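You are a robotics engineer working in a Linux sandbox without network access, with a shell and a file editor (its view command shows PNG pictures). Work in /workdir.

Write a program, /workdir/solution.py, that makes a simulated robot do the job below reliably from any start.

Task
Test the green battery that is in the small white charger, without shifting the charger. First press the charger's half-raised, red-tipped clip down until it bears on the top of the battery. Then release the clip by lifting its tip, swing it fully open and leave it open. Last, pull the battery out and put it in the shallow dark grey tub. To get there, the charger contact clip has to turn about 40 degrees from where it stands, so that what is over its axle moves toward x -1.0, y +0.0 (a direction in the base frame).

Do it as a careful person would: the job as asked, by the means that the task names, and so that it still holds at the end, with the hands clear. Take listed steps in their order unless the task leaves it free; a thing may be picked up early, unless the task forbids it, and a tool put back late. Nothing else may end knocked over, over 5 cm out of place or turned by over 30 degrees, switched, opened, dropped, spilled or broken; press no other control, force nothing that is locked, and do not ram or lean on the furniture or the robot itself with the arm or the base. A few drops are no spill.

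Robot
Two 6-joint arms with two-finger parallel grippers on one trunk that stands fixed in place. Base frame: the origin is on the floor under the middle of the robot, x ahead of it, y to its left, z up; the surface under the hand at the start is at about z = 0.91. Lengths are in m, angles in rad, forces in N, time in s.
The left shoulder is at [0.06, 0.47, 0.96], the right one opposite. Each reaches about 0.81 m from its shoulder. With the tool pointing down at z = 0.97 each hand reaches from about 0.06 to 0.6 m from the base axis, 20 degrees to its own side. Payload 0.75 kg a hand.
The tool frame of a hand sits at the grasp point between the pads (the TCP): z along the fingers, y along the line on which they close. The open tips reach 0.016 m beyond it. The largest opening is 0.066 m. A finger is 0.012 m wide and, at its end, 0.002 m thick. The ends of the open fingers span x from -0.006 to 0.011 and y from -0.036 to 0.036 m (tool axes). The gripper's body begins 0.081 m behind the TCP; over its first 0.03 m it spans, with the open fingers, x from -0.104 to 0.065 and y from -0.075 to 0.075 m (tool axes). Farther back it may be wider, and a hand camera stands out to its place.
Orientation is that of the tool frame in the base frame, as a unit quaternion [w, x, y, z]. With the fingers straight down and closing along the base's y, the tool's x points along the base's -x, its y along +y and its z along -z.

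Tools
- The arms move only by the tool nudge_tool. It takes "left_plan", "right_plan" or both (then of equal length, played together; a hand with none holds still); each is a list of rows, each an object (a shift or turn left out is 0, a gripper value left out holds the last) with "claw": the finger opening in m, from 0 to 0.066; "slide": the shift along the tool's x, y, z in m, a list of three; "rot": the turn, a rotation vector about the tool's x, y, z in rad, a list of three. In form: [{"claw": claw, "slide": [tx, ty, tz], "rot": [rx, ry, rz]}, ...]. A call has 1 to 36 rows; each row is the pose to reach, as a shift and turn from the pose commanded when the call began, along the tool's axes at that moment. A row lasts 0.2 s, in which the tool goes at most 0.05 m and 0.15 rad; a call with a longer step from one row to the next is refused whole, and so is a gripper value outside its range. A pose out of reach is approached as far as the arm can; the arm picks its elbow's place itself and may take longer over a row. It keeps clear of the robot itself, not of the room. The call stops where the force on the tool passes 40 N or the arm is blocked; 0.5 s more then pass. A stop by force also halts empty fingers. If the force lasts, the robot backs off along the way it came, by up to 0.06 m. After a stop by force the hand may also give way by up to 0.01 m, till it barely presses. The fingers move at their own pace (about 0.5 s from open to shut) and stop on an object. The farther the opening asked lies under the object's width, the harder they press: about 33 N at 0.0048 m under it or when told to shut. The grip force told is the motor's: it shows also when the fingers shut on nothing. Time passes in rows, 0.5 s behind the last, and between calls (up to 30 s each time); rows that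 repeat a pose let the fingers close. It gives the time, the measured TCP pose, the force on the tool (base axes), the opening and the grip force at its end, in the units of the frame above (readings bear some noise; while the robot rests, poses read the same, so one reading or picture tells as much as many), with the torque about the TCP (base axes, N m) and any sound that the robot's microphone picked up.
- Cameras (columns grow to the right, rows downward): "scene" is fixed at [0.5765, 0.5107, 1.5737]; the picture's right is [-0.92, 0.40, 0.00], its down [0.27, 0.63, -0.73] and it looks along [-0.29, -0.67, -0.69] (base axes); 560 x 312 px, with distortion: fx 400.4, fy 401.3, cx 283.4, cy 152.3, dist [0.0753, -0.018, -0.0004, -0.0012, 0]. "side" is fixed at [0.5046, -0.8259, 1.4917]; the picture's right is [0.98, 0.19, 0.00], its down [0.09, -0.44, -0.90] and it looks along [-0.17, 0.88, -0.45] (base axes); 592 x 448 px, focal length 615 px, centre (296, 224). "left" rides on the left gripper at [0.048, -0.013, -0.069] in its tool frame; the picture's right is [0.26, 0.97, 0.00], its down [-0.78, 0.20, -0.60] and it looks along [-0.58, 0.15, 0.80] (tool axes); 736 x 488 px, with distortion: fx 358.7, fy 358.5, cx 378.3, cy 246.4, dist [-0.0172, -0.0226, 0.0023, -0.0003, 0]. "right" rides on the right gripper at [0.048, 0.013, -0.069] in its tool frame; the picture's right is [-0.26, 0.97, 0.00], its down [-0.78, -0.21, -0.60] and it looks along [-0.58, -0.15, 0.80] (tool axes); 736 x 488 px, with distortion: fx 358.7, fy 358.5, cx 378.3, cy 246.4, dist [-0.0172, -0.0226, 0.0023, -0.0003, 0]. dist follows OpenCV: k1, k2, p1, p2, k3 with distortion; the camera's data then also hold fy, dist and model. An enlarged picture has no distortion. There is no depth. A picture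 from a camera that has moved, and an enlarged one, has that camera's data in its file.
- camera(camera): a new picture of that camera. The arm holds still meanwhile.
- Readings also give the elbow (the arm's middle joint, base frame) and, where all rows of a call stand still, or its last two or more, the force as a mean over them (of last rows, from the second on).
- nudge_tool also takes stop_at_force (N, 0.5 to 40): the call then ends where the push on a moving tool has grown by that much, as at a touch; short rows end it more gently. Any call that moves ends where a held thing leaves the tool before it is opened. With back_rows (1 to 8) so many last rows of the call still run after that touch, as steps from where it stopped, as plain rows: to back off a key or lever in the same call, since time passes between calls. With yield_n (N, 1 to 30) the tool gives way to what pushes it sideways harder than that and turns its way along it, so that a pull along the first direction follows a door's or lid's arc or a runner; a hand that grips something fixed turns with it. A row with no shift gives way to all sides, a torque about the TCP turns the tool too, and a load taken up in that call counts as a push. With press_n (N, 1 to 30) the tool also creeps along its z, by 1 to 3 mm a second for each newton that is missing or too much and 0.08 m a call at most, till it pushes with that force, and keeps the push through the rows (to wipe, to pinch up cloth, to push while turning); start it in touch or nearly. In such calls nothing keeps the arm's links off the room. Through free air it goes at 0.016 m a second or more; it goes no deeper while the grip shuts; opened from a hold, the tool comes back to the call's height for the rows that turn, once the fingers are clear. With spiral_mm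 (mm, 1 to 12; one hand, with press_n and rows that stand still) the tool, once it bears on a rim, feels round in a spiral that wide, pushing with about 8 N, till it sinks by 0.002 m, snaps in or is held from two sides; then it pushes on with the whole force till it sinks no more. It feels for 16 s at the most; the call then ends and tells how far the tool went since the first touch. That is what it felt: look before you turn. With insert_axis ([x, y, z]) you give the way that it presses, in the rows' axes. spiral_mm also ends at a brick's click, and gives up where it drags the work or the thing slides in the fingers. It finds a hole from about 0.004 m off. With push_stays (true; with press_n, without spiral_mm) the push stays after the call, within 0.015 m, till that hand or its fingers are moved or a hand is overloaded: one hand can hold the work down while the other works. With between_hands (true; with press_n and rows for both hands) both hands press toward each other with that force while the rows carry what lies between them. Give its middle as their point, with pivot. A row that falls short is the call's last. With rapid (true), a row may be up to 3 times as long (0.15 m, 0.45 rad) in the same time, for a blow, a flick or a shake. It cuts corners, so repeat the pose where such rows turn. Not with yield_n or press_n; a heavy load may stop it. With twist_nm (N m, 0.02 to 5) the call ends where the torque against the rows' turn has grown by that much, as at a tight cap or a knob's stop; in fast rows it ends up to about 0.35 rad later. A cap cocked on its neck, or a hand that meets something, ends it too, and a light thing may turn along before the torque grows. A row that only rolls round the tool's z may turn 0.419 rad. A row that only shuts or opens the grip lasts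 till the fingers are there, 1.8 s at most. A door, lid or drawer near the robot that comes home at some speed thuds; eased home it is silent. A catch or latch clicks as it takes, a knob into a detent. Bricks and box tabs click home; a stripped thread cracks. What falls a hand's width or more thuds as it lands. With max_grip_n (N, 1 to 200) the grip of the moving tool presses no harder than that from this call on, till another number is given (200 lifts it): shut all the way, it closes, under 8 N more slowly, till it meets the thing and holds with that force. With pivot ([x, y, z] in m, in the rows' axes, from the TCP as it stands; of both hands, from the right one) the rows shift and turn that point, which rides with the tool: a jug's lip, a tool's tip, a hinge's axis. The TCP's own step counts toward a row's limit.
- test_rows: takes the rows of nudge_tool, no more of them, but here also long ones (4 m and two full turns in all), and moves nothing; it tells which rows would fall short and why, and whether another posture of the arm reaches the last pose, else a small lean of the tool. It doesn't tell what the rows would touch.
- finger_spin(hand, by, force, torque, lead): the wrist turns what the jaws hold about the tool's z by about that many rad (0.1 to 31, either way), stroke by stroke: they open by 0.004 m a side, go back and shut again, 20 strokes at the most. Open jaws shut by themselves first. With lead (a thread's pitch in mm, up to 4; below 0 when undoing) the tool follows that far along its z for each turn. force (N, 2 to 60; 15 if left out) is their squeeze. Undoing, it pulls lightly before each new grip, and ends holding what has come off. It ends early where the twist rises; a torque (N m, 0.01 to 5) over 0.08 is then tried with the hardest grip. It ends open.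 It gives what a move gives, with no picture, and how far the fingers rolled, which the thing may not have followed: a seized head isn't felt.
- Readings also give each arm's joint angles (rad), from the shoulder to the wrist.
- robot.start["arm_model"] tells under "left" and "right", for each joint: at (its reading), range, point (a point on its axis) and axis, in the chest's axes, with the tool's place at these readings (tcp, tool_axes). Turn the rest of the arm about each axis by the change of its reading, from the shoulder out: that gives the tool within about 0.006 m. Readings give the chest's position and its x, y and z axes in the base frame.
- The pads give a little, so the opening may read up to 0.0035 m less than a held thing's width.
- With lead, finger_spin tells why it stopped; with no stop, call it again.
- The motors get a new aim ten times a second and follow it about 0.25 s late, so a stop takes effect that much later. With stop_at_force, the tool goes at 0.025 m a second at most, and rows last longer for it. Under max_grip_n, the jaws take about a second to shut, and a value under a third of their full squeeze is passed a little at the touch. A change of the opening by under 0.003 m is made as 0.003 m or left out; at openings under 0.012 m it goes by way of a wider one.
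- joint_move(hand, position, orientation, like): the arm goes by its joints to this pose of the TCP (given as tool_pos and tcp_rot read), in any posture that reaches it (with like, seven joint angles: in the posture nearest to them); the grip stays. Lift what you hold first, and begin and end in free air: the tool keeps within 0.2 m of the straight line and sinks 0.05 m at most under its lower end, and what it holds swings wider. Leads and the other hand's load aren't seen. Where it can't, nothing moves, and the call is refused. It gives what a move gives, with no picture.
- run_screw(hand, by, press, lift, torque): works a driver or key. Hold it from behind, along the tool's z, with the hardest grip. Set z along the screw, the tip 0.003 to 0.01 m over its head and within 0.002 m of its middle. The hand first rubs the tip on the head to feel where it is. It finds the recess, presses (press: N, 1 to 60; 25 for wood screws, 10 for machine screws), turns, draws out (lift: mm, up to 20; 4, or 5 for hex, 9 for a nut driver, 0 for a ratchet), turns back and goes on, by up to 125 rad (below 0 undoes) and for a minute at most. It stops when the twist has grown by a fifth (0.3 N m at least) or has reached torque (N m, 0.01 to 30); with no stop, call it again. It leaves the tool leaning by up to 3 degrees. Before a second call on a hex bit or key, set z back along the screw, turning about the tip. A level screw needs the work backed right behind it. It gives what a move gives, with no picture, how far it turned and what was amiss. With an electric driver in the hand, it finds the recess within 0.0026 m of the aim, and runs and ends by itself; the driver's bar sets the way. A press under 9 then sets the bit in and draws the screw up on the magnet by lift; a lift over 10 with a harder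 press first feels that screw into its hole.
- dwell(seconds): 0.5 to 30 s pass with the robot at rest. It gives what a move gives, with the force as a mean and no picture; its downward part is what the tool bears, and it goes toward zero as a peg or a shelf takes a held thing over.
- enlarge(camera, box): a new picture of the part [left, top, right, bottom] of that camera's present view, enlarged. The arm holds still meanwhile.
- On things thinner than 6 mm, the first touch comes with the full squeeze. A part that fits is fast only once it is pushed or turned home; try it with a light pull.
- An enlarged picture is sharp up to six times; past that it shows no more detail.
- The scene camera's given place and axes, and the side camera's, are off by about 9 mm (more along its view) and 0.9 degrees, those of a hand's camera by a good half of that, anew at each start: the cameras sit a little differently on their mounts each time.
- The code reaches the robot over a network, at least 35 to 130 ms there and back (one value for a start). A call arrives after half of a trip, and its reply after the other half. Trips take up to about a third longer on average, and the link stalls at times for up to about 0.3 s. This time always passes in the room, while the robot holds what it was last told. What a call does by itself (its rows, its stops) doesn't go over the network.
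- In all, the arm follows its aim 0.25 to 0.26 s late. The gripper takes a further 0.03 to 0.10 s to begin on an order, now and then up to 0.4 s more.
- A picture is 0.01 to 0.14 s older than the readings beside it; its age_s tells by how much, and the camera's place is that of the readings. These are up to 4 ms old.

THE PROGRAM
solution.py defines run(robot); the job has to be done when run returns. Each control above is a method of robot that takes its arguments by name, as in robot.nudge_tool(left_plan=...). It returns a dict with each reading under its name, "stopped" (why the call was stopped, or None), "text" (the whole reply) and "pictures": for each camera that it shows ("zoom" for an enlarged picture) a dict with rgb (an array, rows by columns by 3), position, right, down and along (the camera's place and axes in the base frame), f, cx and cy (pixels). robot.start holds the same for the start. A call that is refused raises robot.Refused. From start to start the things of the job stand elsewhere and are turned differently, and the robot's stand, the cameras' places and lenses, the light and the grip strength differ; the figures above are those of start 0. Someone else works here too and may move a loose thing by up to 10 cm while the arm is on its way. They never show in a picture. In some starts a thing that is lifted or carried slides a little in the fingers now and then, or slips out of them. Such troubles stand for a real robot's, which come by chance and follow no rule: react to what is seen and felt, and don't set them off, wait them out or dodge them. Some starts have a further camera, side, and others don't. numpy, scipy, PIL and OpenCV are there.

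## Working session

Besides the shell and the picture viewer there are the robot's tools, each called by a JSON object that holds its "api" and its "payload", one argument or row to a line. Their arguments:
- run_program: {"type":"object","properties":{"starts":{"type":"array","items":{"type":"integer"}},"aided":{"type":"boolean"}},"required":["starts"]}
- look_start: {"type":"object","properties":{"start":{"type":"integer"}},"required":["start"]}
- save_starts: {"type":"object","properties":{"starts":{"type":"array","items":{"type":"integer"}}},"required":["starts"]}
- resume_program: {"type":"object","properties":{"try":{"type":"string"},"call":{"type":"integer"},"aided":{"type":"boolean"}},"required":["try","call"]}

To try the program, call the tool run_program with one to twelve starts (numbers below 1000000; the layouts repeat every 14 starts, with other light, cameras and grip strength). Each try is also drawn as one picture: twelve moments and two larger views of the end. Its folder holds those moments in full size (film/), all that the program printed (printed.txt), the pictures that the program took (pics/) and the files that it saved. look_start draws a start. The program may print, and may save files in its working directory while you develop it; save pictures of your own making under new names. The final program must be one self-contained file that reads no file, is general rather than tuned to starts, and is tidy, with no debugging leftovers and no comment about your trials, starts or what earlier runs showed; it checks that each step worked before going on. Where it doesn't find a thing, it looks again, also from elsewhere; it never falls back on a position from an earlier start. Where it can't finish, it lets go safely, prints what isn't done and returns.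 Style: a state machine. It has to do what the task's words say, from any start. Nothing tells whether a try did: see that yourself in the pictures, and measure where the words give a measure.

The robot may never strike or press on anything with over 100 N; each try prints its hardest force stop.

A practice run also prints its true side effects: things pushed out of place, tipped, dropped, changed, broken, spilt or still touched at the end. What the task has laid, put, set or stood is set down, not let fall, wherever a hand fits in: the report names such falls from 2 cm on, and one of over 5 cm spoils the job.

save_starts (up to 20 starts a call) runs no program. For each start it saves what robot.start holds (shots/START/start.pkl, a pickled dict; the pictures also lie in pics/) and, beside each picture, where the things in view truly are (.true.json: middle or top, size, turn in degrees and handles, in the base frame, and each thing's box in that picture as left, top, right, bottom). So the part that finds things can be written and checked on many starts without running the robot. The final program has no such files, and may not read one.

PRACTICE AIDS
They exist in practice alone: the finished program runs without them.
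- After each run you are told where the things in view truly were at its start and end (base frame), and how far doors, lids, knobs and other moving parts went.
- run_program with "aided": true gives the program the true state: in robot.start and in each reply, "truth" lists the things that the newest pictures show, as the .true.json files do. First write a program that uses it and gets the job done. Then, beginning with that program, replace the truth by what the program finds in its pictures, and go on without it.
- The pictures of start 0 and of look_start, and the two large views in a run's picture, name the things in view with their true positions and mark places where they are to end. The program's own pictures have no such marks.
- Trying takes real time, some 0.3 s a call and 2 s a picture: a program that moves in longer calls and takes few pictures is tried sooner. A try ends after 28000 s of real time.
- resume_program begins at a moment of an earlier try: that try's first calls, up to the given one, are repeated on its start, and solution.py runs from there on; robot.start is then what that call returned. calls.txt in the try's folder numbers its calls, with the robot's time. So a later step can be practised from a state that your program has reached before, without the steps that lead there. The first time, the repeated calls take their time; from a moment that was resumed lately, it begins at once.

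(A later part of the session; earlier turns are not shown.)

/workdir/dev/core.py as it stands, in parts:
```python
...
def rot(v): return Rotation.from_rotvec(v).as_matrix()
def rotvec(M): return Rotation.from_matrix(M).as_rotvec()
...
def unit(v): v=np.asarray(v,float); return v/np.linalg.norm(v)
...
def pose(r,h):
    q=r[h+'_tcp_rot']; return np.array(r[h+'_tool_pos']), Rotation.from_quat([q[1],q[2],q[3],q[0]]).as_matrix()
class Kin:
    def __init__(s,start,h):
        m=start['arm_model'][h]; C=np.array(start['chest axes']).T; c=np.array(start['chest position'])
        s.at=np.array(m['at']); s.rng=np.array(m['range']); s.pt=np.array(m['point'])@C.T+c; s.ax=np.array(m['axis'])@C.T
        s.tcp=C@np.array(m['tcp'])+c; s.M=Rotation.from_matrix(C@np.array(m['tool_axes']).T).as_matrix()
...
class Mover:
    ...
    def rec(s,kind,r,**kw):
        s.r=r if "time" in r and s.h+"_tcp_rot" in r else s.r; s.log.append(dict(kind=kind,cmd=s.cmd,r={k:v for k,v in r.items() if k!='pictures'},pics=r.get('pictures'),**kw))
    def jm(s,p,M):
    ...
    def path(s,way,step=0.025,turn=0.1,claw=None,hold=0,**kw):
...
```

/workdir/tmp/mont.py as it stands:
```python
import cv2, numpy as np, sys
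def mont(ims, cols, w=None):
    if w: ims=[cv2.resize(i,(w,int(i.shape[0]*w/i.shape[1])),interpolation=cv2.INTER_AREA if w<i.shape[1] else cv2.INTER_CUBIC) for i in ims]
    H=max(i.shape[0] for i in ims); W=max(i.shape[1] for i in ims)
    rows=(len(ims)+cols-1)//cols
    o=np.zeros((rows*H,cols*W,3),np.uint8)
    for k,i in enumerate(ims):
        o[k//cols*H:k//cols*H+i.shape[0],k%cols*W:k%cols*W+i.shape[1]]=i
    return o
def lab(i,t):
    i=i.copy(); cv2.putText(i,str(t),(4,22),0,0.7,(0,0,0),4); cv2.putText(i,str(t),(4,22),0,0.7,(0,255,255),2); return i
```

{"api": "run_program", "payload": {
  "starts": [0,2,5,7,8,9],
  "aided": true
}}

```text
start 0: the program ran to its end; ended at 27 s after 28 calls; force stops 0; side effects: none; picture: runs/005_start0/film.png
truly, at the start (base frame, m): charger contact clip middle [0.533, 0.16, 1.008], turned to 45.0 degrees (shut -4.0, open 100.0); rechargeable battery middle [0.538, 0.16, 0.955], turned 90.0 degrees; battery tub top [0.506, -0.104, 0.914], turned -14.0 degrees; teal hand towel middle [0.479, -0.369, 0.913], its own corners [[0.634, -0.517, 0.913], [0.636, -0.235, 0.914], [0.333, -0.227, 0.913], [0.33, -0.509, 0.915]], 100% lying open; battery charger middle [0.525, 0.16, 0.949], turned -90.0 degrees; white hand towel middle [0.479, -0.699, 0.913], its own corners [[0.634, -0.847, 0.913], [0.636, -0.565, 0.913], [0.333, -0.557, 0.913], [0.33, -0.839, 0.915]], 100% lying open; empty can middle [0.42, 0.55, 0.967], turned 56.0 degrees
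truly, at the end (base frame, m): charger contact clip middle [0.533, 0.16, 1.008], turned to 45.0 degrees (shut -4.0, open 100.0); rechargeable battery middle [0.538, 0.16, 0.955], turned 90.0 degrees; battery tub top [0.506, -0.104, 0.914], turned -14.0 degrees; battery charger middle [0.525, 0.16, 0.949], turned -90.0 degrees; battery tub middle [0.506, -0.104, 0.92], turned -14.0 degrees; teal hand towel middle [0.479, -0.369, 0.913], its own corners [[0.634, -0.517, 0.913], [0.636, -0.235, 0.914], [0.333, -0.227, 0.913], [0.33, -0.509, 0.915]], 100% lying open; battery charger cord middle [0.803, 0.16, 0.939]; white hand towel middle [0.479, -0.699, 0.913], its own corners [[0.634, -0.847, 0.913], [0.636, -0.565, 0.913], [0.333, -0.557, 0.913], [0.33, -0.839, 0.915]], 100% lying open; dehumidifier power button middle [0.71, 0.41, 1.292], slid to -0.0 (shut 0.0, open 0.003); dehumidifier tank middle [0.689, 0.46, 0.98], turned 0.0 degrees; dehumidifier middle [0.735, 0.46, 1.1], turned -90.0 degrees; empty can middle [0.42, 0.55, 0.967], turned 56.0 degrees
truly, parts that move: charger contact clip turns from -4 (shut) to 100 (open) degrees: 45 at the start, 45 to 45 on the way, 45 at the end; dehumidifier power button slides from 0 (shut) to 3 (open) mm: -0 at the start, -0 to -0 on the way, -0 at the end
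t=2.0 cmd [0.458 0.16  1.065] err [-0.7  0.8 -1.6] dq [-2.  4.  0. -6.  9. 14. -1.] F [1.5, -2.5, 6.8] w 0.066 0.0 None []
t=4.0 cmd [0.478 0.16  1.045] err [  0.7  -1.8 -20.1] dq [ 3. 35.  0.  4. -7. -1.  9.] F [14.0, -12.3, 2.8] w 0.066 0.1 None []
t=5.6 cmd [0.478 0.16  1.045] err [  2.5  -0.4 -20. ] dq [ 1. 39.  0. -6.  7. 19.  6.] F [13.3, -11.6, -0.6] w 0.066 0.1 None []
t=7.5 cmd [0.478 0.16  1.045] err [-0.9  3.4 -7.7] dq [ -7.  -1.   0.  22.   0. -16.  -1.] F [-8.6, 12.8, -2.4] w 0.066 0.1 None []
t=9.7 cmd [0.478 0.16  1.045] err [-2.4  0.5 -6.9] dq [ 5.  1.  0. 18. -6. -5. -2.] F [-16.2, 13.1, -8.4] w 0.066 0.1 None []
t=12.4 cmd [0.46 0.12 1.12] err [  3.3  -4.  -21.7] dq [ 0. 41.  0. -3.  9. 10. -0.] F [12.9, -16.7, 4.6] w 0.066 0.1 None []
t=17.0 cmd [0.46 0.12 1.12] err [  2.8  -4.1 -19.9] dq [ 0. 36.  0.  3.  1. -0.  6.] F [7.1, -10.0, -0.3] w 0.066 0.0 None []
t=21.7 cmd [0.46 0.12 1.12] err [  2.4  -3.3 -20.2] dq [ 0. 34.  0.  6.  2.  3. -0.] F [3.0, -4.2, -1.8] w 0.0 26.4 None []
t=26.3 cmd [0.46 0.12 1.12] err [  1.9  -2.8 -19.9] dq [ 0. 32.  0.  6.  6.  4. -1.] F [2.2, -0.9, -4.1] w 0.0 25.8 None []

start 2: the program ran to its end; ended at 0 s after 2 calls; force stops 0; side effects: none; picture: runs/005_start2/film.png
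truly, at the start (base frame, m): charger contact clip middle [0.533, 0.11, 1.008], turned to 45.0 degrees (shut -4.0, open 100.0); rechargeable battery middle [0.538, 0.11, 0.955], turned 90.0 degrees; battery tub top [0.408, -0.194, 0.914], turned 18.0 degrees; teal hand towel middle [0.479, -0.419, 0.913], its own corners [[0.634, -0.567, 0.913], [0.636, -0.285, 0.914], [0.333, -0.277, 0.913], [0.33, -0.559, 0.915]], 100% lying open; battery charger middle [0.525, 0.11, 0.949], turned -90.0 degrees; empty can middle [0.42, 0.5, 0.967], turned 56.0 degrees; battery tub middle [0.408, -0.194, 0.92], turned 18.0 degrees; white hand towel middle [0.479, -0.749, 0.913], its own corners [[0.634, -0.897, 0.913], [0.636, -0.615, 0.913], [0.333, -0.607, 0.913], [0.33, -0.889, 0.915]], 100% lying open
truly, at the end (base frame, m): charger contact clip middle [0.533, 0.11, 1.008], turned to 45.0 degrees (shut -4.0, open 100.0); rechargeable battery middle [0.538, 0.11, 0.955], turned 90.0 degrees; battery tub top [0.408, -0.194, 0.914], turned 18.0 degrees; teal hand towel middle [0.479, -0.419, 0.913], its own corners [[0.634, -0.567, 0.913], [0.636, -0.285, 0.914], [0.333, -0.277, 0.913], [0.33, -0.559, 0.915]], 100% lying open; battery charger middle [0.525, 0.11, 0.949], turned -90.0 degrees; empty can middle [0.42, 0.5, 0.967], turned 56.0 degrees; battery tub middle [0.408, -0.194, 0.92], turned 18.0 degrees; white hand towel middle [0.479, -0.749, 0.913], its own corners [[0.634, -0.897, 0.913], [0.636, -0.615, 0.913], [0.333, -0.607, 0.913], [0.33, -0.889, 0.915]], 100% lying open
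truly, parts that move: charger contact clip turns from -4 (shut) to 100 (open) degrees: 45 at the start, 45 to 45 on the way, 45 at the end

start 5: the program ran to its end; ended at 0 s after 2 calls; force stops 0; side effects: none; picture: runs/005_start5/film.png
truly, at the start (base frame, m): charger contact clip middle [0.533, 0.11, 1.008], turned to 45.0 degrees (shut -4.0, open 100.0); rechargeable battery middle [0.538, 0.11, 0.955], turned 90.0 degrees; battery tub top [0.402, -0.09, 0.914], turned 5.0 degrees; battery tub middle [0.402, -0.09, 0.92], turned 5.0 degrees; battery charger middle [0.525, 0.11, 0.949], turned -90.0 degrees; empty can middle [0.42, 0.5, 0.967], turned 56.0 degrees; empty can middle [0.42, 0.59, 0.967], turned -101.0 degrees
truly, at the end (base frame, m): charger contact clip middle [0.533, 0.11, 1.008], turned to 45.0 degrees (shut -4.0, open 100.0); rechargeable battery middle [0.538, 0.11, 0.955], turned 90.0 degrees; battery tub top [0.402, -0.09, 0.914], turned 5.0 degrees; battery tub middle [0.402, -0.09, 0.92], turned 5.0 degrees; battery charger middle [0.525, 0.11, 0.949], turned -90.0 degrees; empty can middle [0.42, 0.5, 0.967], turned 56.0 degrees; empty can middle [0.42, 0.59, 0.967], turned -101.0 degrees
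truly, parts that move: charger contact clip turns from -4 (shut) to 100 (open) degrees: 45 at the start, 45 to 45 on the way, 45 at the end

start 7: the program ran to its end; ended at 0 s after 2 calls; force stops 0; side effects: none; picture: runs/005_start7/film.png
truly, at the start (base frame, m): charger contact clip middle [0.533, -0.09, 1.008], turned to 45.0 degrees (shut -4.0, open 100.0); rechargeable battery middle [0.538, -0.09, 0.955], turned 90.0 degrees; battery tub top [0.365, -0.224, 0.914], turned 118.0 degrees; battery tub middle [0.365, -0.224, 0.92], turned 118.0 degrees; empty can middle [0.42, 0.3, 0.967], turned 56.0 degrees; battery charger middle [0.525, -0.09, 0.949], turned -90.0 degrees; empty can middle [0.42, 0.39, 0.967], turned -101.0 degrees
truly, at the end (base frame, m): charger contact clip middle [0.533, -0.09, 1.008], turned to 45.0 degrees (shut -4.0, open 100.0); rechargeable battery middle [0.538, -0.09, 0.955], turned 90.0 degrees; battery tub top [0.365, -0.224, 0.914], turned 118.0 degrees; battery tub middle [0.365, -0.224, 0.92], turned 118.0 degrees; empty can middle [0.42, 0.3, 0.967], turned 56.0 degrees; battery charger middle [0.525, -0.09, 0.949], turned -90.0 degrees; empty can middle [0.42, 0.39, 0.967], turned -101.0 degrees
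truly, parts that move: charger contact clip turns from -4 (shut) to 100 (open) degrees: 45 at the start, 45 to 45 on the way, 45 at the end

start 8: the program ran to its end; ended at 0 s after 2 calls; force stops 0; side effects: none; picture: runs/005_start8/film.png
truly, at the start (base frame, m): charger contact clip middle [0.533, 0.11, 1.008], turned to 45.0 degrees (shut -4.0, open 100.0); rechargeable battery middle [0.538, 0.11, 0.955], turned 90.0 degrees; battery tub top [0.462, -0.019, 0.914], turned -20.0 degrees; battery tub middle [0.462, -0.019, 0.92], turned -20.0 degrees; battery charger middle [0.525, 0.11, 0.949], turned -90.0 degrees; empty can middle [0.42, 0.5, 0.967], turned 56.0 degrees; empty can middle [0.42, 0.59, 0.967], turned -101.0 degrees
truly, at the end (base frame, m): charger contact clip middle [0.533, 0.11, 1.008], turned to 45.0 degrees (shut -4.0, open 100.0); rechargeable battery middle [0.538, 0.11, 0.955], turned 90.0 degrees; battery tub top [0.462, -0.019, 0.914], turned -20.0 degrees; battery tub middle [0.462, -0.019, 0.92], turned -20.0 degrees; battery charger middle [0.525, 0.11, 0.949], turned -90.0 degrees; empty can middle [0.42, 0.5, 0.967], turned 56.0 degrees; empty can middle [0.42, 0.59, 0.967], turned -101.0 degrees
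truly, parts that move: charger contact clip turns from -4 (shut) to 100 (open) degrees: 45 at the start, 45 to 45 on the way, 45 at the end

start 9: the program ran to its end; ended at 0 s after 2 calls; force stops 0; side effects: none; picture: runs/005_start9/film.png
truly, at the start (base frame, m): charger contact clip middle [0.533, 0.11, 1.008], turned to 45.0 degrees (shut -4.0, open 100.0); rechargeable battery middle [0.538, 0.11, 0.955], turned 90.0 degrees; battery tub top [0.512, -0.154, 0.914], turned -105.0 degrees; battery tub middle [0.512, -0.154, 0.92], turned -105.0 degrees; battery charger middle [0.525, 0.11, 0.949], turned -90.0 degrees; empty can middle [0.42, 0.5, 0.967], turned 56.0 degrees; empty can middle [0.42, 0.59, 0.967], turned -101.0 degrees; teal hand towel middle [0.479, -0.419, 0.913], its own corners [[0.634, -0.567, 0.913], [0.636, -0.285, 0.914], [0.333, -0.277, 0.913], [0.33, -0.559, 0.915]], 100% lying open
truly, at the end (base frame, m): charger contact clip middle [0.533, 0.11, 1.008], turned to 45.0 degrees (shut -4.0, open 100.0); rechargeable battery middle [0.538, 0.11, 0.955], turned 90.0 degrees; battery tub top [0.512, -0.154, 0.914], turned -105.0 degrees; battery tub middle [0.512, -0.154, 0.92], turned -105.0 degrees; battery charger middle [0.525, 0.11, 0.949], turned -90.0 degrees; empty can middle [0.42, 0.5, 0.967], turned 56.0 degrees; empty can middle [0.42, 0.59, 0.967], turned -101.0 degrees; teal hand towel middle [0.479, -0.419, 0.913], its own corners [[0.634, -0.567, 0.913], [0.636, -0.285, 0.914], [0.333, -0.277, 0.913], [0.33, -0.559, 0.915]], 100% lying open
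truly, parts that move: charger contact clip turns from -4 (shut) to 100 (open) degrees: 45 at the start, 45 to 45 on the way, 45 at the end
```

```bash
cd /workdir; ls runs; ls runs/005_start0/pics | grep png | tr '\n' ' '
```

```text
002_start0
003_start0
004_start0
005_start0
005_start2
005_start5
005_start7
005_start8
005_start9
000_left.png 000_right.png 000_scene.png 000_side.png 001_zoom.png 002_zoom.png 004_left.png 006_left.png 009_left.png 011_left.png 013_left.png 016_zoom.png 017_zoom.png 018_left.png 020_zoom.png 021_zoom.png 022_left.png 025_zoom.png 026_zoom.png 027_left.png 030_zoom.png 031_zoom.png 032_left.png 
```

```bash
cd /workdir; python3 -c "
import sys; sys.path.insert(0,'tmp')
from mont import *
P='runs/005_start0/pics/'
cv2.imwrite('tmp/a.png',mont([lab(cv2.imread(P+f'{i:03d}_zoom.png'),i) for i in (16,17,20,21,26,31)],3))
"
```

```text
(no output)
```

View /workdir/tmp/a.png

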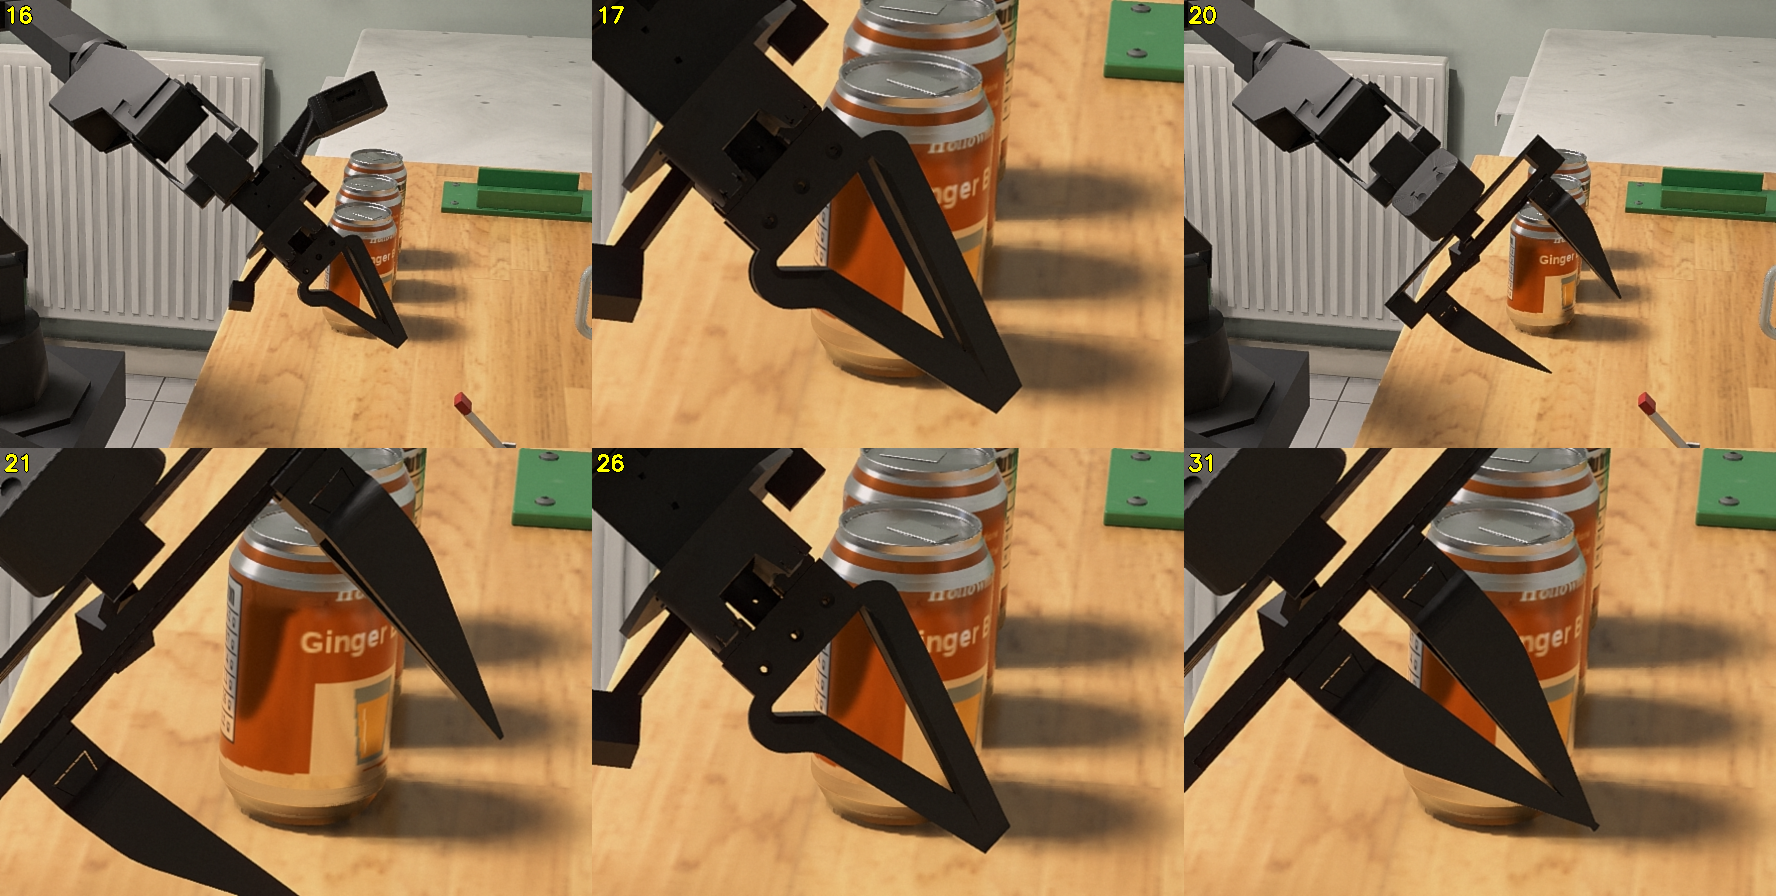

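```bash
cd /workdir; cat > tmp/sil.py <<'E'
import sys; sys.path.insert(0,'tmp'); sys.path.insert(0,'dev')
from mont import *; from core import *
L=pickle.load(open('runs/005_start0/log.pkl','rb'))
Z=[];last=None
for e in L:
    if e['kind']=='nudge': last=e['r']
    if e['kind']=='zoom' and last: Z.append((e['pics']['zoom'],pose(last,'left')))
def rect(c,pm,tip,base,s,xr,zr,yoff=0):
    p,M=pm; k=c['f']/((p-c['position'])@c['along']+yoff)/1000
    tip=np.array(tip,float); zd=unit(tip-base); xd=np.array([-zd[1],zd[0]])
    X,Zz=np.meshgrid(np.arange(xr[0],xr[1],1/s),np.arange(zr[0],zr[1],1/s))
    U=tip+k*(X[...,None]*xd+(Zz[...,None]-16)*zd)
    im=cv2.remap(c['rgb'][...,::-1].copy(),U[...,0].astype('f4'),U[...,1].astype('f4'),cv2.INTER_CUBIC)
    im=(255*(im/255.)**0.6).astype('u1')
    st=10 if s>4 else 20
    for x in range(xr[0],xr[1],st): cv2.line(im,(int((x-xr[0])*s),0),(int((x-xr[0])*s),9999),(255,200,0),1); cv2.putText(im,str(x),(int((x-xr[0])*s)+2,12),0,.4,(0,0,255),1)
    for z in range(zr[0],zr[1],st): cv2.line(im,(0,int((z-zr[0])*s)),(9999,int((z-zr[0])*s)),(255,200,0),1); cv2.putText(im,str(z),(2,int((z-zr[0])*s)+12),0,.4,(0,0,255),1)
    print(k); return im
a=rect(*Z[5],(405,391),(203,187),6.5,(-40,50),(-90,20))
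b=rect(*Z[7],(411,381),(185,182),6.5,(-40,40),(-90,20))
c=rect(*Z[4],(403,343),(320,259),3,(-120,80),(-220,20))
cv2.imwrite('tmp/a.png',np.hstack([a[:715],b[:715],c[:715]]))
E
python3 tmp/sil.py
```

```text
3.689702615257332
3.688270676600927
1.4919632733424664
```

View /workdir/tmp/a.png

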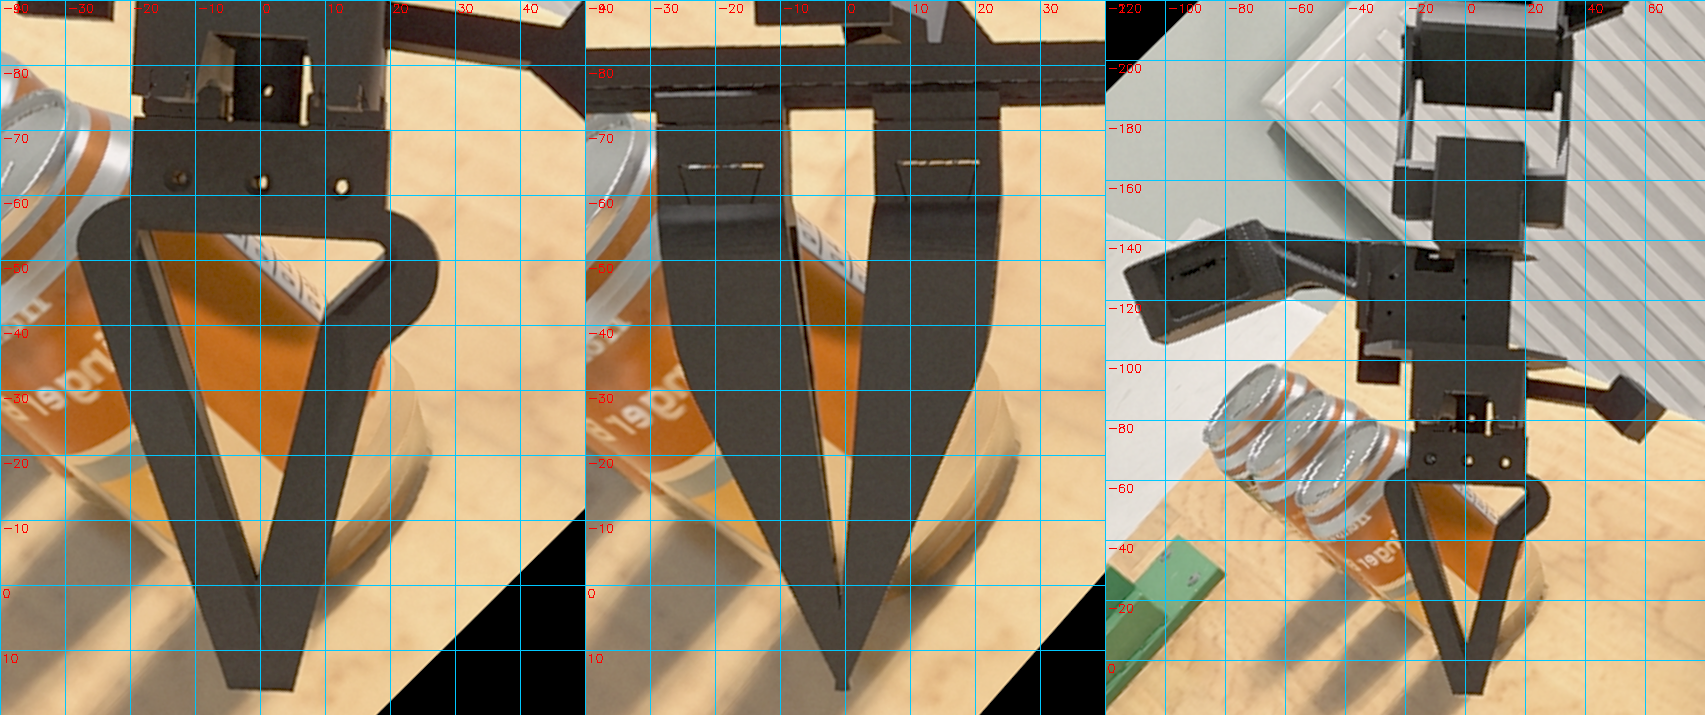

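```bash
cd /workdir; cat > dev/vis.py <<'E'
def frame(M=None,p=(0,0,0)):
    T=np.eye(4); T[:3,3]=p
    if M is not None: T[:3,:3]=M
    return T
def inv(T): return frame(T[:3,:3].T,-T[:3,:3].T@T[:3,3])
def apply(T,X): return np.asarray(X)@T[:3,:3].T+T[:3,3]
def nudged(T,d): return T@frame(rot(d[3:]),d[:3])
class View:
    def __init__(s,pic):
        s.rgb=np.ascontiguousarray(pic['rgb'][...,:3]); s.h,s.w=s.rgb.shape[:2]
        s.f=np.array([pic['f'],pic.get('fy',pic['f'])],float); s.c=np.array([pic['cx'],pic['cy']],float)-0.5
        s.dist=np.array(pic.get('dist',np.zeros(5)),float)
        A=np.array([pic['right'],pic['down'],pic['along']],float).T
        s.T=frame(Rotation.from_matrix(A).as_matrix(),pic['position'])
    def pixels(s,X):
        X=np.asarray(X,float); z=np.maximum(X[...,2],1e-3); x,y=X[...,0]/z,X[...,1]/z
        k1,k2,p1,p2,k3=s.dist; r=np.minimum(x*x+y*y,2.0); g=1+r*(k1+r*(k2+r*k3))
        return np.stack([x*g+2*p1*x*y+p2*(r+2*x*x),y*g+p1*(r+2*y*y)+2*p2*x*y],-1)*s.f+s.c
    def rays(s,uv):
        n=((np.asarray(uv,float).reshape(-1,1,2)-s.c)/s.f)
        n=cv2.undistortPoints(n,np.eye(3),s.dist).reshape(-1,2)
        return np.c_[n,np.ones(len(n))]
def sample(img,uv,fill=np.nan):
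    return cv2.remap(img,uv[...,0].astype('f4'),uv[...,1].astype('f4'),cv2.INTER_LINEAR,borderMode=cv2.BORDER_CONSTANT,borderValue=(fill,)*3)
def segment(a,b,out,n,trim=0.1):
    a,b=np.array(a,float),np.array(b,float); t=np.linspace(trim,1-trim,n)[:,None]
    return np.hstack([a+(b-a)*t,np.tile(unit(b-a),(n,1)),np.tile(out,(n,1))])
def rectangle(x0,x1,y0,y1,step,z=0.):
    nx,ny=max(3,int((x1-x0)/step)),max(3,int((y1-y0)/step))
    return np.vstack([segment((x0,y0,z),(x0,y1,z),(-1,0,0),ny,.15),segment((x1,y0,z),(x1,y1,z),(1,0,0),ny,.15),segment((x0,y0,z),(x1,y0,z),(0,-1,0),nx,.15),segment((x0,y1,z),(x1,y1,z),(0,1,0),nx,.15)])
def circle(x,y,r,n,z=0.):
    a=np.arange(n)*2*np.pi/n; c,s_=np.cos(a),np.sin(a); o=0*a
    return np.c_[x+r*c,y+r*s_,o+z,-s_,c,o,c,s_,o]
def normals(view,T,E):
    u=view.pixels(apply(T,E[:,:3])); t=view.pixels(apply(T,E[:,:3]+1e-4*E[:,3:6]))-u; o=view.pixels(apply(T,E[:,:3]+1e-4*E[:,6:9]))-u
    n=np.c_[-t[:,1],t[:,0]]; n/=np.linalg.norm(n,axis=1,keepdims=True)+1e-12
    return u,n*np.where((n*o).sum(1)<0,-1,1)[:,None]
def rises(img,u,n,reach,least=0.06):
    s=np.arange(-reach-1.5,reach+1.6,0.5); prof=sample(img,u[:,None]+s[None,:,None]*n[:,None])
    inside=np.isfinite(prof).all(1); prof=np.nan_to_num(prof)
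    g=prof[:,4:]-prof[:,:-4]; s=s[2:-2]; rel=g/(np.maximum(prof[:,4:],prof[:,:-4])+8)
    peak=(g[:,1:-1]>=g[:,:-2])&(g[:,1:-1]>g[:,2:])
    k=np.argmax(peak*np.minimum(rel[:,1:-1],3*least)*(1-0.5*np.abs(s[1:-1])/reach),1)+1; i=np.arange(len(u))
    a,b,c=g[i,k-1],g[i,k],g[i,k+1]; d=s[k]+0.25*np.clip((a-c)/np.minimum(a-2*b+c,-1e-6),-1,1)
    return u+d[:,None]*n, inside&peak[i,k-1]&(rel[i,k]>least)
def fit_edges(view,img,T,E,sigma,reaches,least=0.06):
    T0=T; d=np.zeros(6); sigma=np.asarray(sigma,float)
    for reach in reaches:
        u,n=normals(view,nudged(T0,d),E); hit,ok=rises(img,u,n,reach,least)
        if ok.sum()<8: return T0,np.zeros(len(E),bool),9.
        f=lambda d:((view.pixels(apply(nudged(T0,d),E[ok,:3]))-hit[ok])*n[ok]).sum(1)
        c=max(0.5,reach/5)
        for _ in range(4):
            r=f(d); J=np.array([(f(d+e*1e-6)-r)/1e-6 for e in np.eye(6)]).T; w=1/(1+(r/c)**2)/c**2
            d-=np.linalg.solve(J.T@(J*w[:,None])+np.diag(sigma**-2),J.T@(w*r)+d/sigma**2)
    r=f(d); good=ok.copy(); good[ok]=np.abs(r)<1.2
    return nudged(T0,d),good,float(np.sqrt(np.mean(r[good[ok]]**2))) if good.any() else 9.
E
cat > tmp/ba2.py <<'E'
import sys,json,glob; sys.path.insert(0,'tmp')
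exec(open('dev/core.py').read()); exec(open('dev/vis.py').read())
from mont import *
from scipy.optimize import least_squares
def load(f):
    c=json.load(open(f[:-4]+'.json')); c['rgb']=cv2.imread(f)[...,::-1]; return View(c)
def model(m):
    x0,x1,w,sx,sy,sr,l0,l1,li,lo,lz,sz=m
    return np.vstack([segment((x0,-w,0),(x0,w,0),(-1,0,0),14),segment((x1,-w,0),(x1,w,0),(1,0,0),14),segment((x0,w,0),(x1,w,0),(0,1,0),8),segment((x0,-w,0),(x1,-w,0),(0,-1,0),8)]+[rectangle(l0,l1,a,b,1,lz) for a,b in((li,lo),(-lo,-li))]+[circle(sx,y,sr,12,sz) for y in(sy,-sy)])
m=np.array([-.0501,-.0298,.0234,-.0072,.0264,.003,-.039,-.0325,.002,.015,0,0])
ids,x=pickle.load(open('tmp/ba.pkl','rb'))
V=[];Ts=[]
for k,i in enumerate(ids):
    v=load(f'runs/003_start0/pics/{i:03d}_zoom.png'); d=x[6+6*k:12+6*k]
    T=frame(rot(d[3:])@v.T[:3,:3],v.T[:3,3]+d[:3]-[.538,.16,.93]); V.append(v); Ts.append(inv(T))
nub={6:(368,306),9:(365,294),13:(365,289),16:(363,277),20:(324,457),3:(369,314),2:(283,153),1:(280,184)}
G=[cv2.GaussianBlur(v.rgb.astype('f4').mean(2),(0,0),1) for v in V]
for reach in (8,5,3,3):
    obs=[]
    for v,T,g in zip(V,Ts,G):
        u,n=normals(v,T,model(m)); hit,ok=rises(g,u,n,reach,0.04); obs.append((hit,n,ok))
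    def res(p):
        E=model(p[:12]); r=[(p[2]-m[2])/1e-6]
        for k,(v,T,(hit,n,ok)) in enumerate(zip(V,Ts,obs)):
            T=nudged(T,p[13+6*k:19+6*k]); r+=list((((v.pixels(apply(T,E[:,:3]))-hit)*n).sum(1))[ok])
            r+=list(v.pixels(apply(T,[0,0,p[12]]))-nub[ids[k]])
        return np.array(r)
    s=least_squares(res,np.r_[m,.05,np.zeros(6*len(V))],loss='soft_l1',f_scale=.5,x_scale=1e-3)
    m=s.x[:12]; Ts=[nudged(T,s.x[13+6*k:19+6*k]) for k,T in enumerate(Ts)]
    print(s.x[:13]*1000,np.median(np.abs(s.fun)))
pickle.dump((m,s.x[12],ids,Ts),open('tmp/ba2.pkl','wb'))
# scale from fixed cameras
E=model(m); sc=[]
for f in sorted(glob.glob('runs/005_*/pics/00[12]_zoom.png')):
    v=load(f); st=int(f.split('start')[1].split('/')[0]); b=[t for t in json.load(open(f'shots/{st}/pics/000_scene.true.json'))['things'] if t['name']=='rechargeable battery'][0]['centre']
    g=cv2.GaussianBlur(v.rgb.astype('f4').mean(2),(0,0),1); T0=inv(v.T)@frame(None,[b[0],b[1],.927]); best=None
    for dx in np.arange(-.03,.031,.006):
      for dy in np.arange(-.03,.031,.006):
        T=T0@frame(None,[dx,dy,0]); u,n=normals(v,T,E); hit,ok=rises(g,u,n,8); 
        if ok.mean()<.5: continue
        T,good,rms=fit_edges(v,g,T,E,[.05]*3+[.02]*3,(8,5,3,2))
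        if best is None or good.mean()>best[1].mean(): best=(T,good,rms)
    if best is None: continue
    T,good,rms=best; k=np.linalg.norm(T0[:3,3])/np.linalg.norm(T[:3,3]); print(f,round(good.mean(),2),round(rms,2),round(k,4))
    if good.mean()>.8: sc.append(k)
k=np.mean(sc); print(k,np.std(sc)/np.sqrt(len(sc)),m*k*1000,s.x[12]*k)
E
python3 tmp/ba2.py
```

```text
[-49.7522 -29.2319  23.4     -6.8672  26.1841   3.1017 -37.3209 -31.2068   2.2096  15.4466   0.0805   0.1161  50.282 ] 0.12622495323883334
[-49.9147 -29.4183  23.4     -7.0118  26.1837   3.1128 -37.4788 -31.3802   2.2343  15.4199   0.0561   0.0311  50.1057] 0.13376542038069203
[-49.9105 -29.4093  23.4     -7.0087  26.1766   3.1169 -37.4739 -31.3788   2.2305  15.4168   0.0582   0.0325  50.0942] 0.1218155653128627
[-49.8866 -29.3893  23.4     -6.9916  26.1788   3.1178 -37.452  -31.3572   2.2318  15.4183   0.0591   0.0592  50.1131] 0.11638968843468578
runs/005_start0/pics/001_zoom.png 0.9 0.26 1.07
runs/005_start0/pics/002_zoom.png 0.86 0.34 1.0811
runs/005_start2/pics/001_zoom.png 0.54 0.33 1.0295
runs/005_start2/pics/002_zoom.png 0.87 0.38 1.0746
runs/005_start5/pics/001_zoom.png 0.65 0.33 1.0697
runs/005_start7/pics/001_zoom.png 0.92 0.3 1.0847
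runs/005_start7/pics/002_zoom.png 0.54 0.44 1.0232
runs/005_start8/pics/001_zoom.png 0.87 0.24 1.0379
runs/005_start8/pics/002_zoom.png 0.9 0.39 1.0697
runs/005_start9/pics/001_zoom.png 0.92 0.28 1.0669
runs/005_start9/pics/002_zoom.png 0.89 0.37 1.0638
1.0685879272537209 0.004708327956240165 [-53.3082 -31.405   25.005   -7.4712  27.9743   3.3317 -40.0208 -33.5079   2.3848  16.4758   0.0632   0.0632] 0.05355026834550645
```

```bash
cd /workdir; cat > tmp/fin.py <<'E'
import sys,json,glob; sys.path.insert(0,'tmp')
exec(open('dev/core.py').read()); exec(open('dev/vis.py').read())
from mont import *
from scipy.optimize import least_squares
def load(f):
    c=json.load(open(f[:-4]+'.json')); c['rgb']=cv2.imread(f)[...,::-1]; return View(c)
def fingers(m,w):
    xa,xb,z,ax,ay,bx,by,th,dy=m; E=[]
    for s in (1,-1):
        y=w/2+dy
        E+=[segment((xa,s*y,z),(xb,s*y,z),(0,0,1),8,.2),
            segment((xa,s*y,z),(xa-.05*ax,s*(y+.05*ay),z-.05),(-1,-s,0),16,.05),
            segment((xb,s*(y+th),z),(xb+.03*bx,s*(y+th+.03*by),z-.03),(1,s,0),12,.08)]
    return np.vstack(E)
m=np.array([-.0025,.0075,.016,.33,.1,.28,.4,.001,0])
def coarse(v,g,T,E):
    u,n=normals(v,T,E); ax=np.arange(-.012,.0121,.001); D=np.stack(np.meshgrid(ax,ax,ax[::2]),-1).reshape(-1,1,3)
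    U=v.pixels(apply(T,E[:,:3])[None]+D); a=sample(g,U+3*n,0); b=sample(g,U-3*n,0)
    sc=np.clip((a-b)/(a+b+10),-.1,.3).mean(1); k=np.argmax(sc); return frame(None,D[k,0])@T
data=[]
for i in range(14):
    s=pickle.load(open(f'shots/{i}/start.pkl','rb'))
    for h in('left','right'):
        v=View(s['pictures'][h]); p,M=pose(s,h); data.append([(i,h),v,inv(v.T)@frame(M,p),0.066])
NOM={h:None for h in('left','right')}
for h in NOM:
    Ts=[inv(d[2]) for d in data if d[0][1]==h]
    NOM[h]=frame(Rotation.from_matrix([T[:3,:3] for T in Ts]).mean().as_matrix(),np.mean([T[:3,3] for T in Ts],0)); print(h,NOM[h])
for f,w in(('runs/003_start0/pics/027_left.png',.02),('runs/003_start0/pics/024_left.png',0),('runs/003_start0/pics/015_left.png',.066)):
    data.append([(0,'left'),load(f),data[0][2],w])
keys=sorted({d[0] for d in data}); G=[cv2.GaussianBlur(d[1].rgb.astype('f4').mean(2),(0,0),1) for d in data]
T0={k:inv(NOM[k[1]]) for k in keys}; D={}
for d,g in list(zip(data,G))[:28]:
    E=fingers(m,d[3]); T=coarse(d[1],g,T0[d[0]],E); T,good,rms=fit_edges(d[1],g,T,E,[.005]*3+[.01]*3,(12,8,5),.12)
    X=inv(T0[d[0]])@T; D[d[0]]=np.r_[X[:3,3],rotvec(X[:3,:3])]
for reach in (12,8,5,3,3):
    obs=[]
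    for d,g in zip(data,G):
        u,n=normals(d[1],nudged(T0[d[0]],D[d[0]]),fingers(m,d[3])); hit,ok=rises(g,u,n,reach,.15)
        if d[3]<.03: ok[:24]=False if d[3]==0 else ok[:24]; ok[36:60]=False if d[3]==0 else ok[36:60]; ok[64:]=False; ok[16:24]=False; ok[52:60]=False
        obs.append((hit,n,ok))
    def res(p):
        r=[(p[8])/1e-4]
        for d,(hit,n,ok) in zip(data,obs):
            k=keys.index(d[0]); T=nudged(T0[d[0]],p[9+6*k:15+6*k]); r+=list((((d[1].pixels(apply(T,fingers(p[:9],d[3])[:,:3]))-hit)*n).sum(1))[ok])
        for k,key in enumerate(keys):
            X=inv(NOM[key[1]])@inv(nudged(T0[key],p[9+6*k:15+6*k])); r+=list(X[:3,3]/.003*.5)+list(rotvec(X[:3,:3])/.005*.5)
        return np.array(r)
    s=least_squares(res,np.r_[m,np.concatenate([D[k] for k in keys])],loss='soft_l1',f_scale=.7,x_scale='jac',max_nfev=12)
    m=s.x[:9]; D={key:s.x[9+6*k:15+6*k] for k,key in enumerate(keys)}; print(m,np.median(np.abs(s.fun)))
for key in keys:
    C=inv(nudged(T0[key],D[key])); print(key,((C[:3,3]-NOM[key[1]][:3,3])*1000).round(1),np.degrees(rotvec(C[:3,:3]@NOM[key[1]][:3,:3].T)).round(2))
ims=[]
for j in (0,3,28,29):
    d=data[j]; im=cv2.resize(d[1].rgb[...,::-1],None,fx=1,fy=1).copy()
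    for u in d[1].pixels(apply(nudged(T0[d[0]],D[d[0]]),fingers(m,d[3])[:,:3])): cv2.circle(im,(int(round(u[0])),int(round(u[1]))),1,(0,255,0),-1)
    ims.append(im)
cv2.imwrite('tmp/a.png',mont(ims,2))
E
time python3 tmp/fin.py
```

```text
left [[ 0.256  -0.7756 -0.577   0.0481]
 [ 0.9667  0.2052  0.1532 -0.0129]
 [-0.0004 -0.5969  0.8023 -0.0689]
 [ 0.      0.      0.      1.    ]]
right [[-0.2559 -0.7755 -0.5772  0.0479]
 [ 0.9667 -0.2053 -0.1527  0.0127]
 [-0.     -0.5971  0.8022 -0.0705]
 [ 0.      0.      0.      1.    ]]
[-0.0024  0.0077  0.0174  0.3385  0.089   0.2099  0.4148  0.0015 -0.    ] 0.10246597814574909
[-0.0024  0.0076  0.0174  0.3393  0.0893  0.2101  0.413   0.0016 -0.0001] 0.09687706948430752
[-0.0024  0.0076  0.0174  0.3396  0.0895  0.2109  0.4099  0.0017 -0.0001] 0.08719527361292578
[-0.0024  0.0076  0.0174  0.3391  0.0892  0.2103  0.4121  0.0016 -0.    ] 0.0856035709135865
[-0.0023  0.0076  0.0174  0.3395  0.0893  0.2105  0.411   0.0017 -0.0001] 0.08840017023907076
(0, 'left') [ 2.6  2.4 -6.5] [ 0.42 -0.12  0.07]
(0, 'right') [ 0.7 -2.4  3.7] [-0.33 -0.14  0.04]
(1, 'left') [ 4.3 -3.9 -2.9] [-0.19 -0.04  0.06]
(1, 'right') [-1.5 -1.3 -2.6] [ 0.18  0.34 -0.42]
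(2, 'left') [-0.1  0.3 -3.5] [ 0.15 -0.22 -0.37]
(2, 'right') [-6.2  3.7  7. ] [0.23 0.25 0.05]
(3, 'left') [-4.9  0.3  6.6] [-0.13  0.34 -0.17]
(3, 'right') [-2.1 -3.5  2.3] [-0.27 -0.27  0.21]
(4, 'left') [-3.1  2.9  0.8] [-0.   -0.45  0.19]
(4, 'right') [-5.1 -4.4 -0.1] [-0.29 -0.17  0.17]
(5, 'left') [ 2.  -5.1 -6.1] [-0.11  0.03 -0.53]
(5, 'right') [6.6 1.1 1.3] [-0.31  0.19  0.7 ]
(6, 'left') [ 0.2  1.2 -0.5] [-0.21  0.04 -0.22]
(6, 'right') [-1.5 -2.7  8.2] [ 0.83  0.17 -0.4 ]
(7, 'left') [ 0.6  4.3 -1.3] [-0.14  0.12  0.07]
(7, 'right') [ 0.7  0.7 -4.9] [-0.26  0.67  0.28]
(8, 'left') [ 4.1  0.7 -2.7] [ 0.2  -0.06  0.18]
(8, 'right') [ 1.   3.6 -1.9] [-0.04  0.06 -0.49]
(9, 'left') [-4.9  0.7  0.2] [ 0.3   0.   -0.04]
(9, 'right') [ 2.6  2.6 -0.8] [-0.47  0.03  0.14]
(10, 'left') [-2.7  3.4  8. ] [-0.11 -0.31 -0.09]
(10, 'right') [ 8.1 -3.3 -2. ] [-0.29 -0.21 -0.16]
(11, 'left') [-5.4  0.6  7.6] [0.21 0.06 0.41]
(11, 'right') [-4.6 -4.4 17.9] [0.35 0.05 0.53]
(12, 'left') [-7.  -1.1 -2. ] [-0.23 -0.52 -0.19]
(12, 'right') [ 0.8 -6.  -1.1] [-0.04 -0.02  0.34]
(13, 'left') [-3.5  1.7 -3.6] [-0.31 -0.02  0.24]
(13, 'right') [ 6.6  4.5 -3. ] [-0.62  0.08  0.03]
real	0m34.270s
user	0m36.662s
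sys	0m0.346s
```

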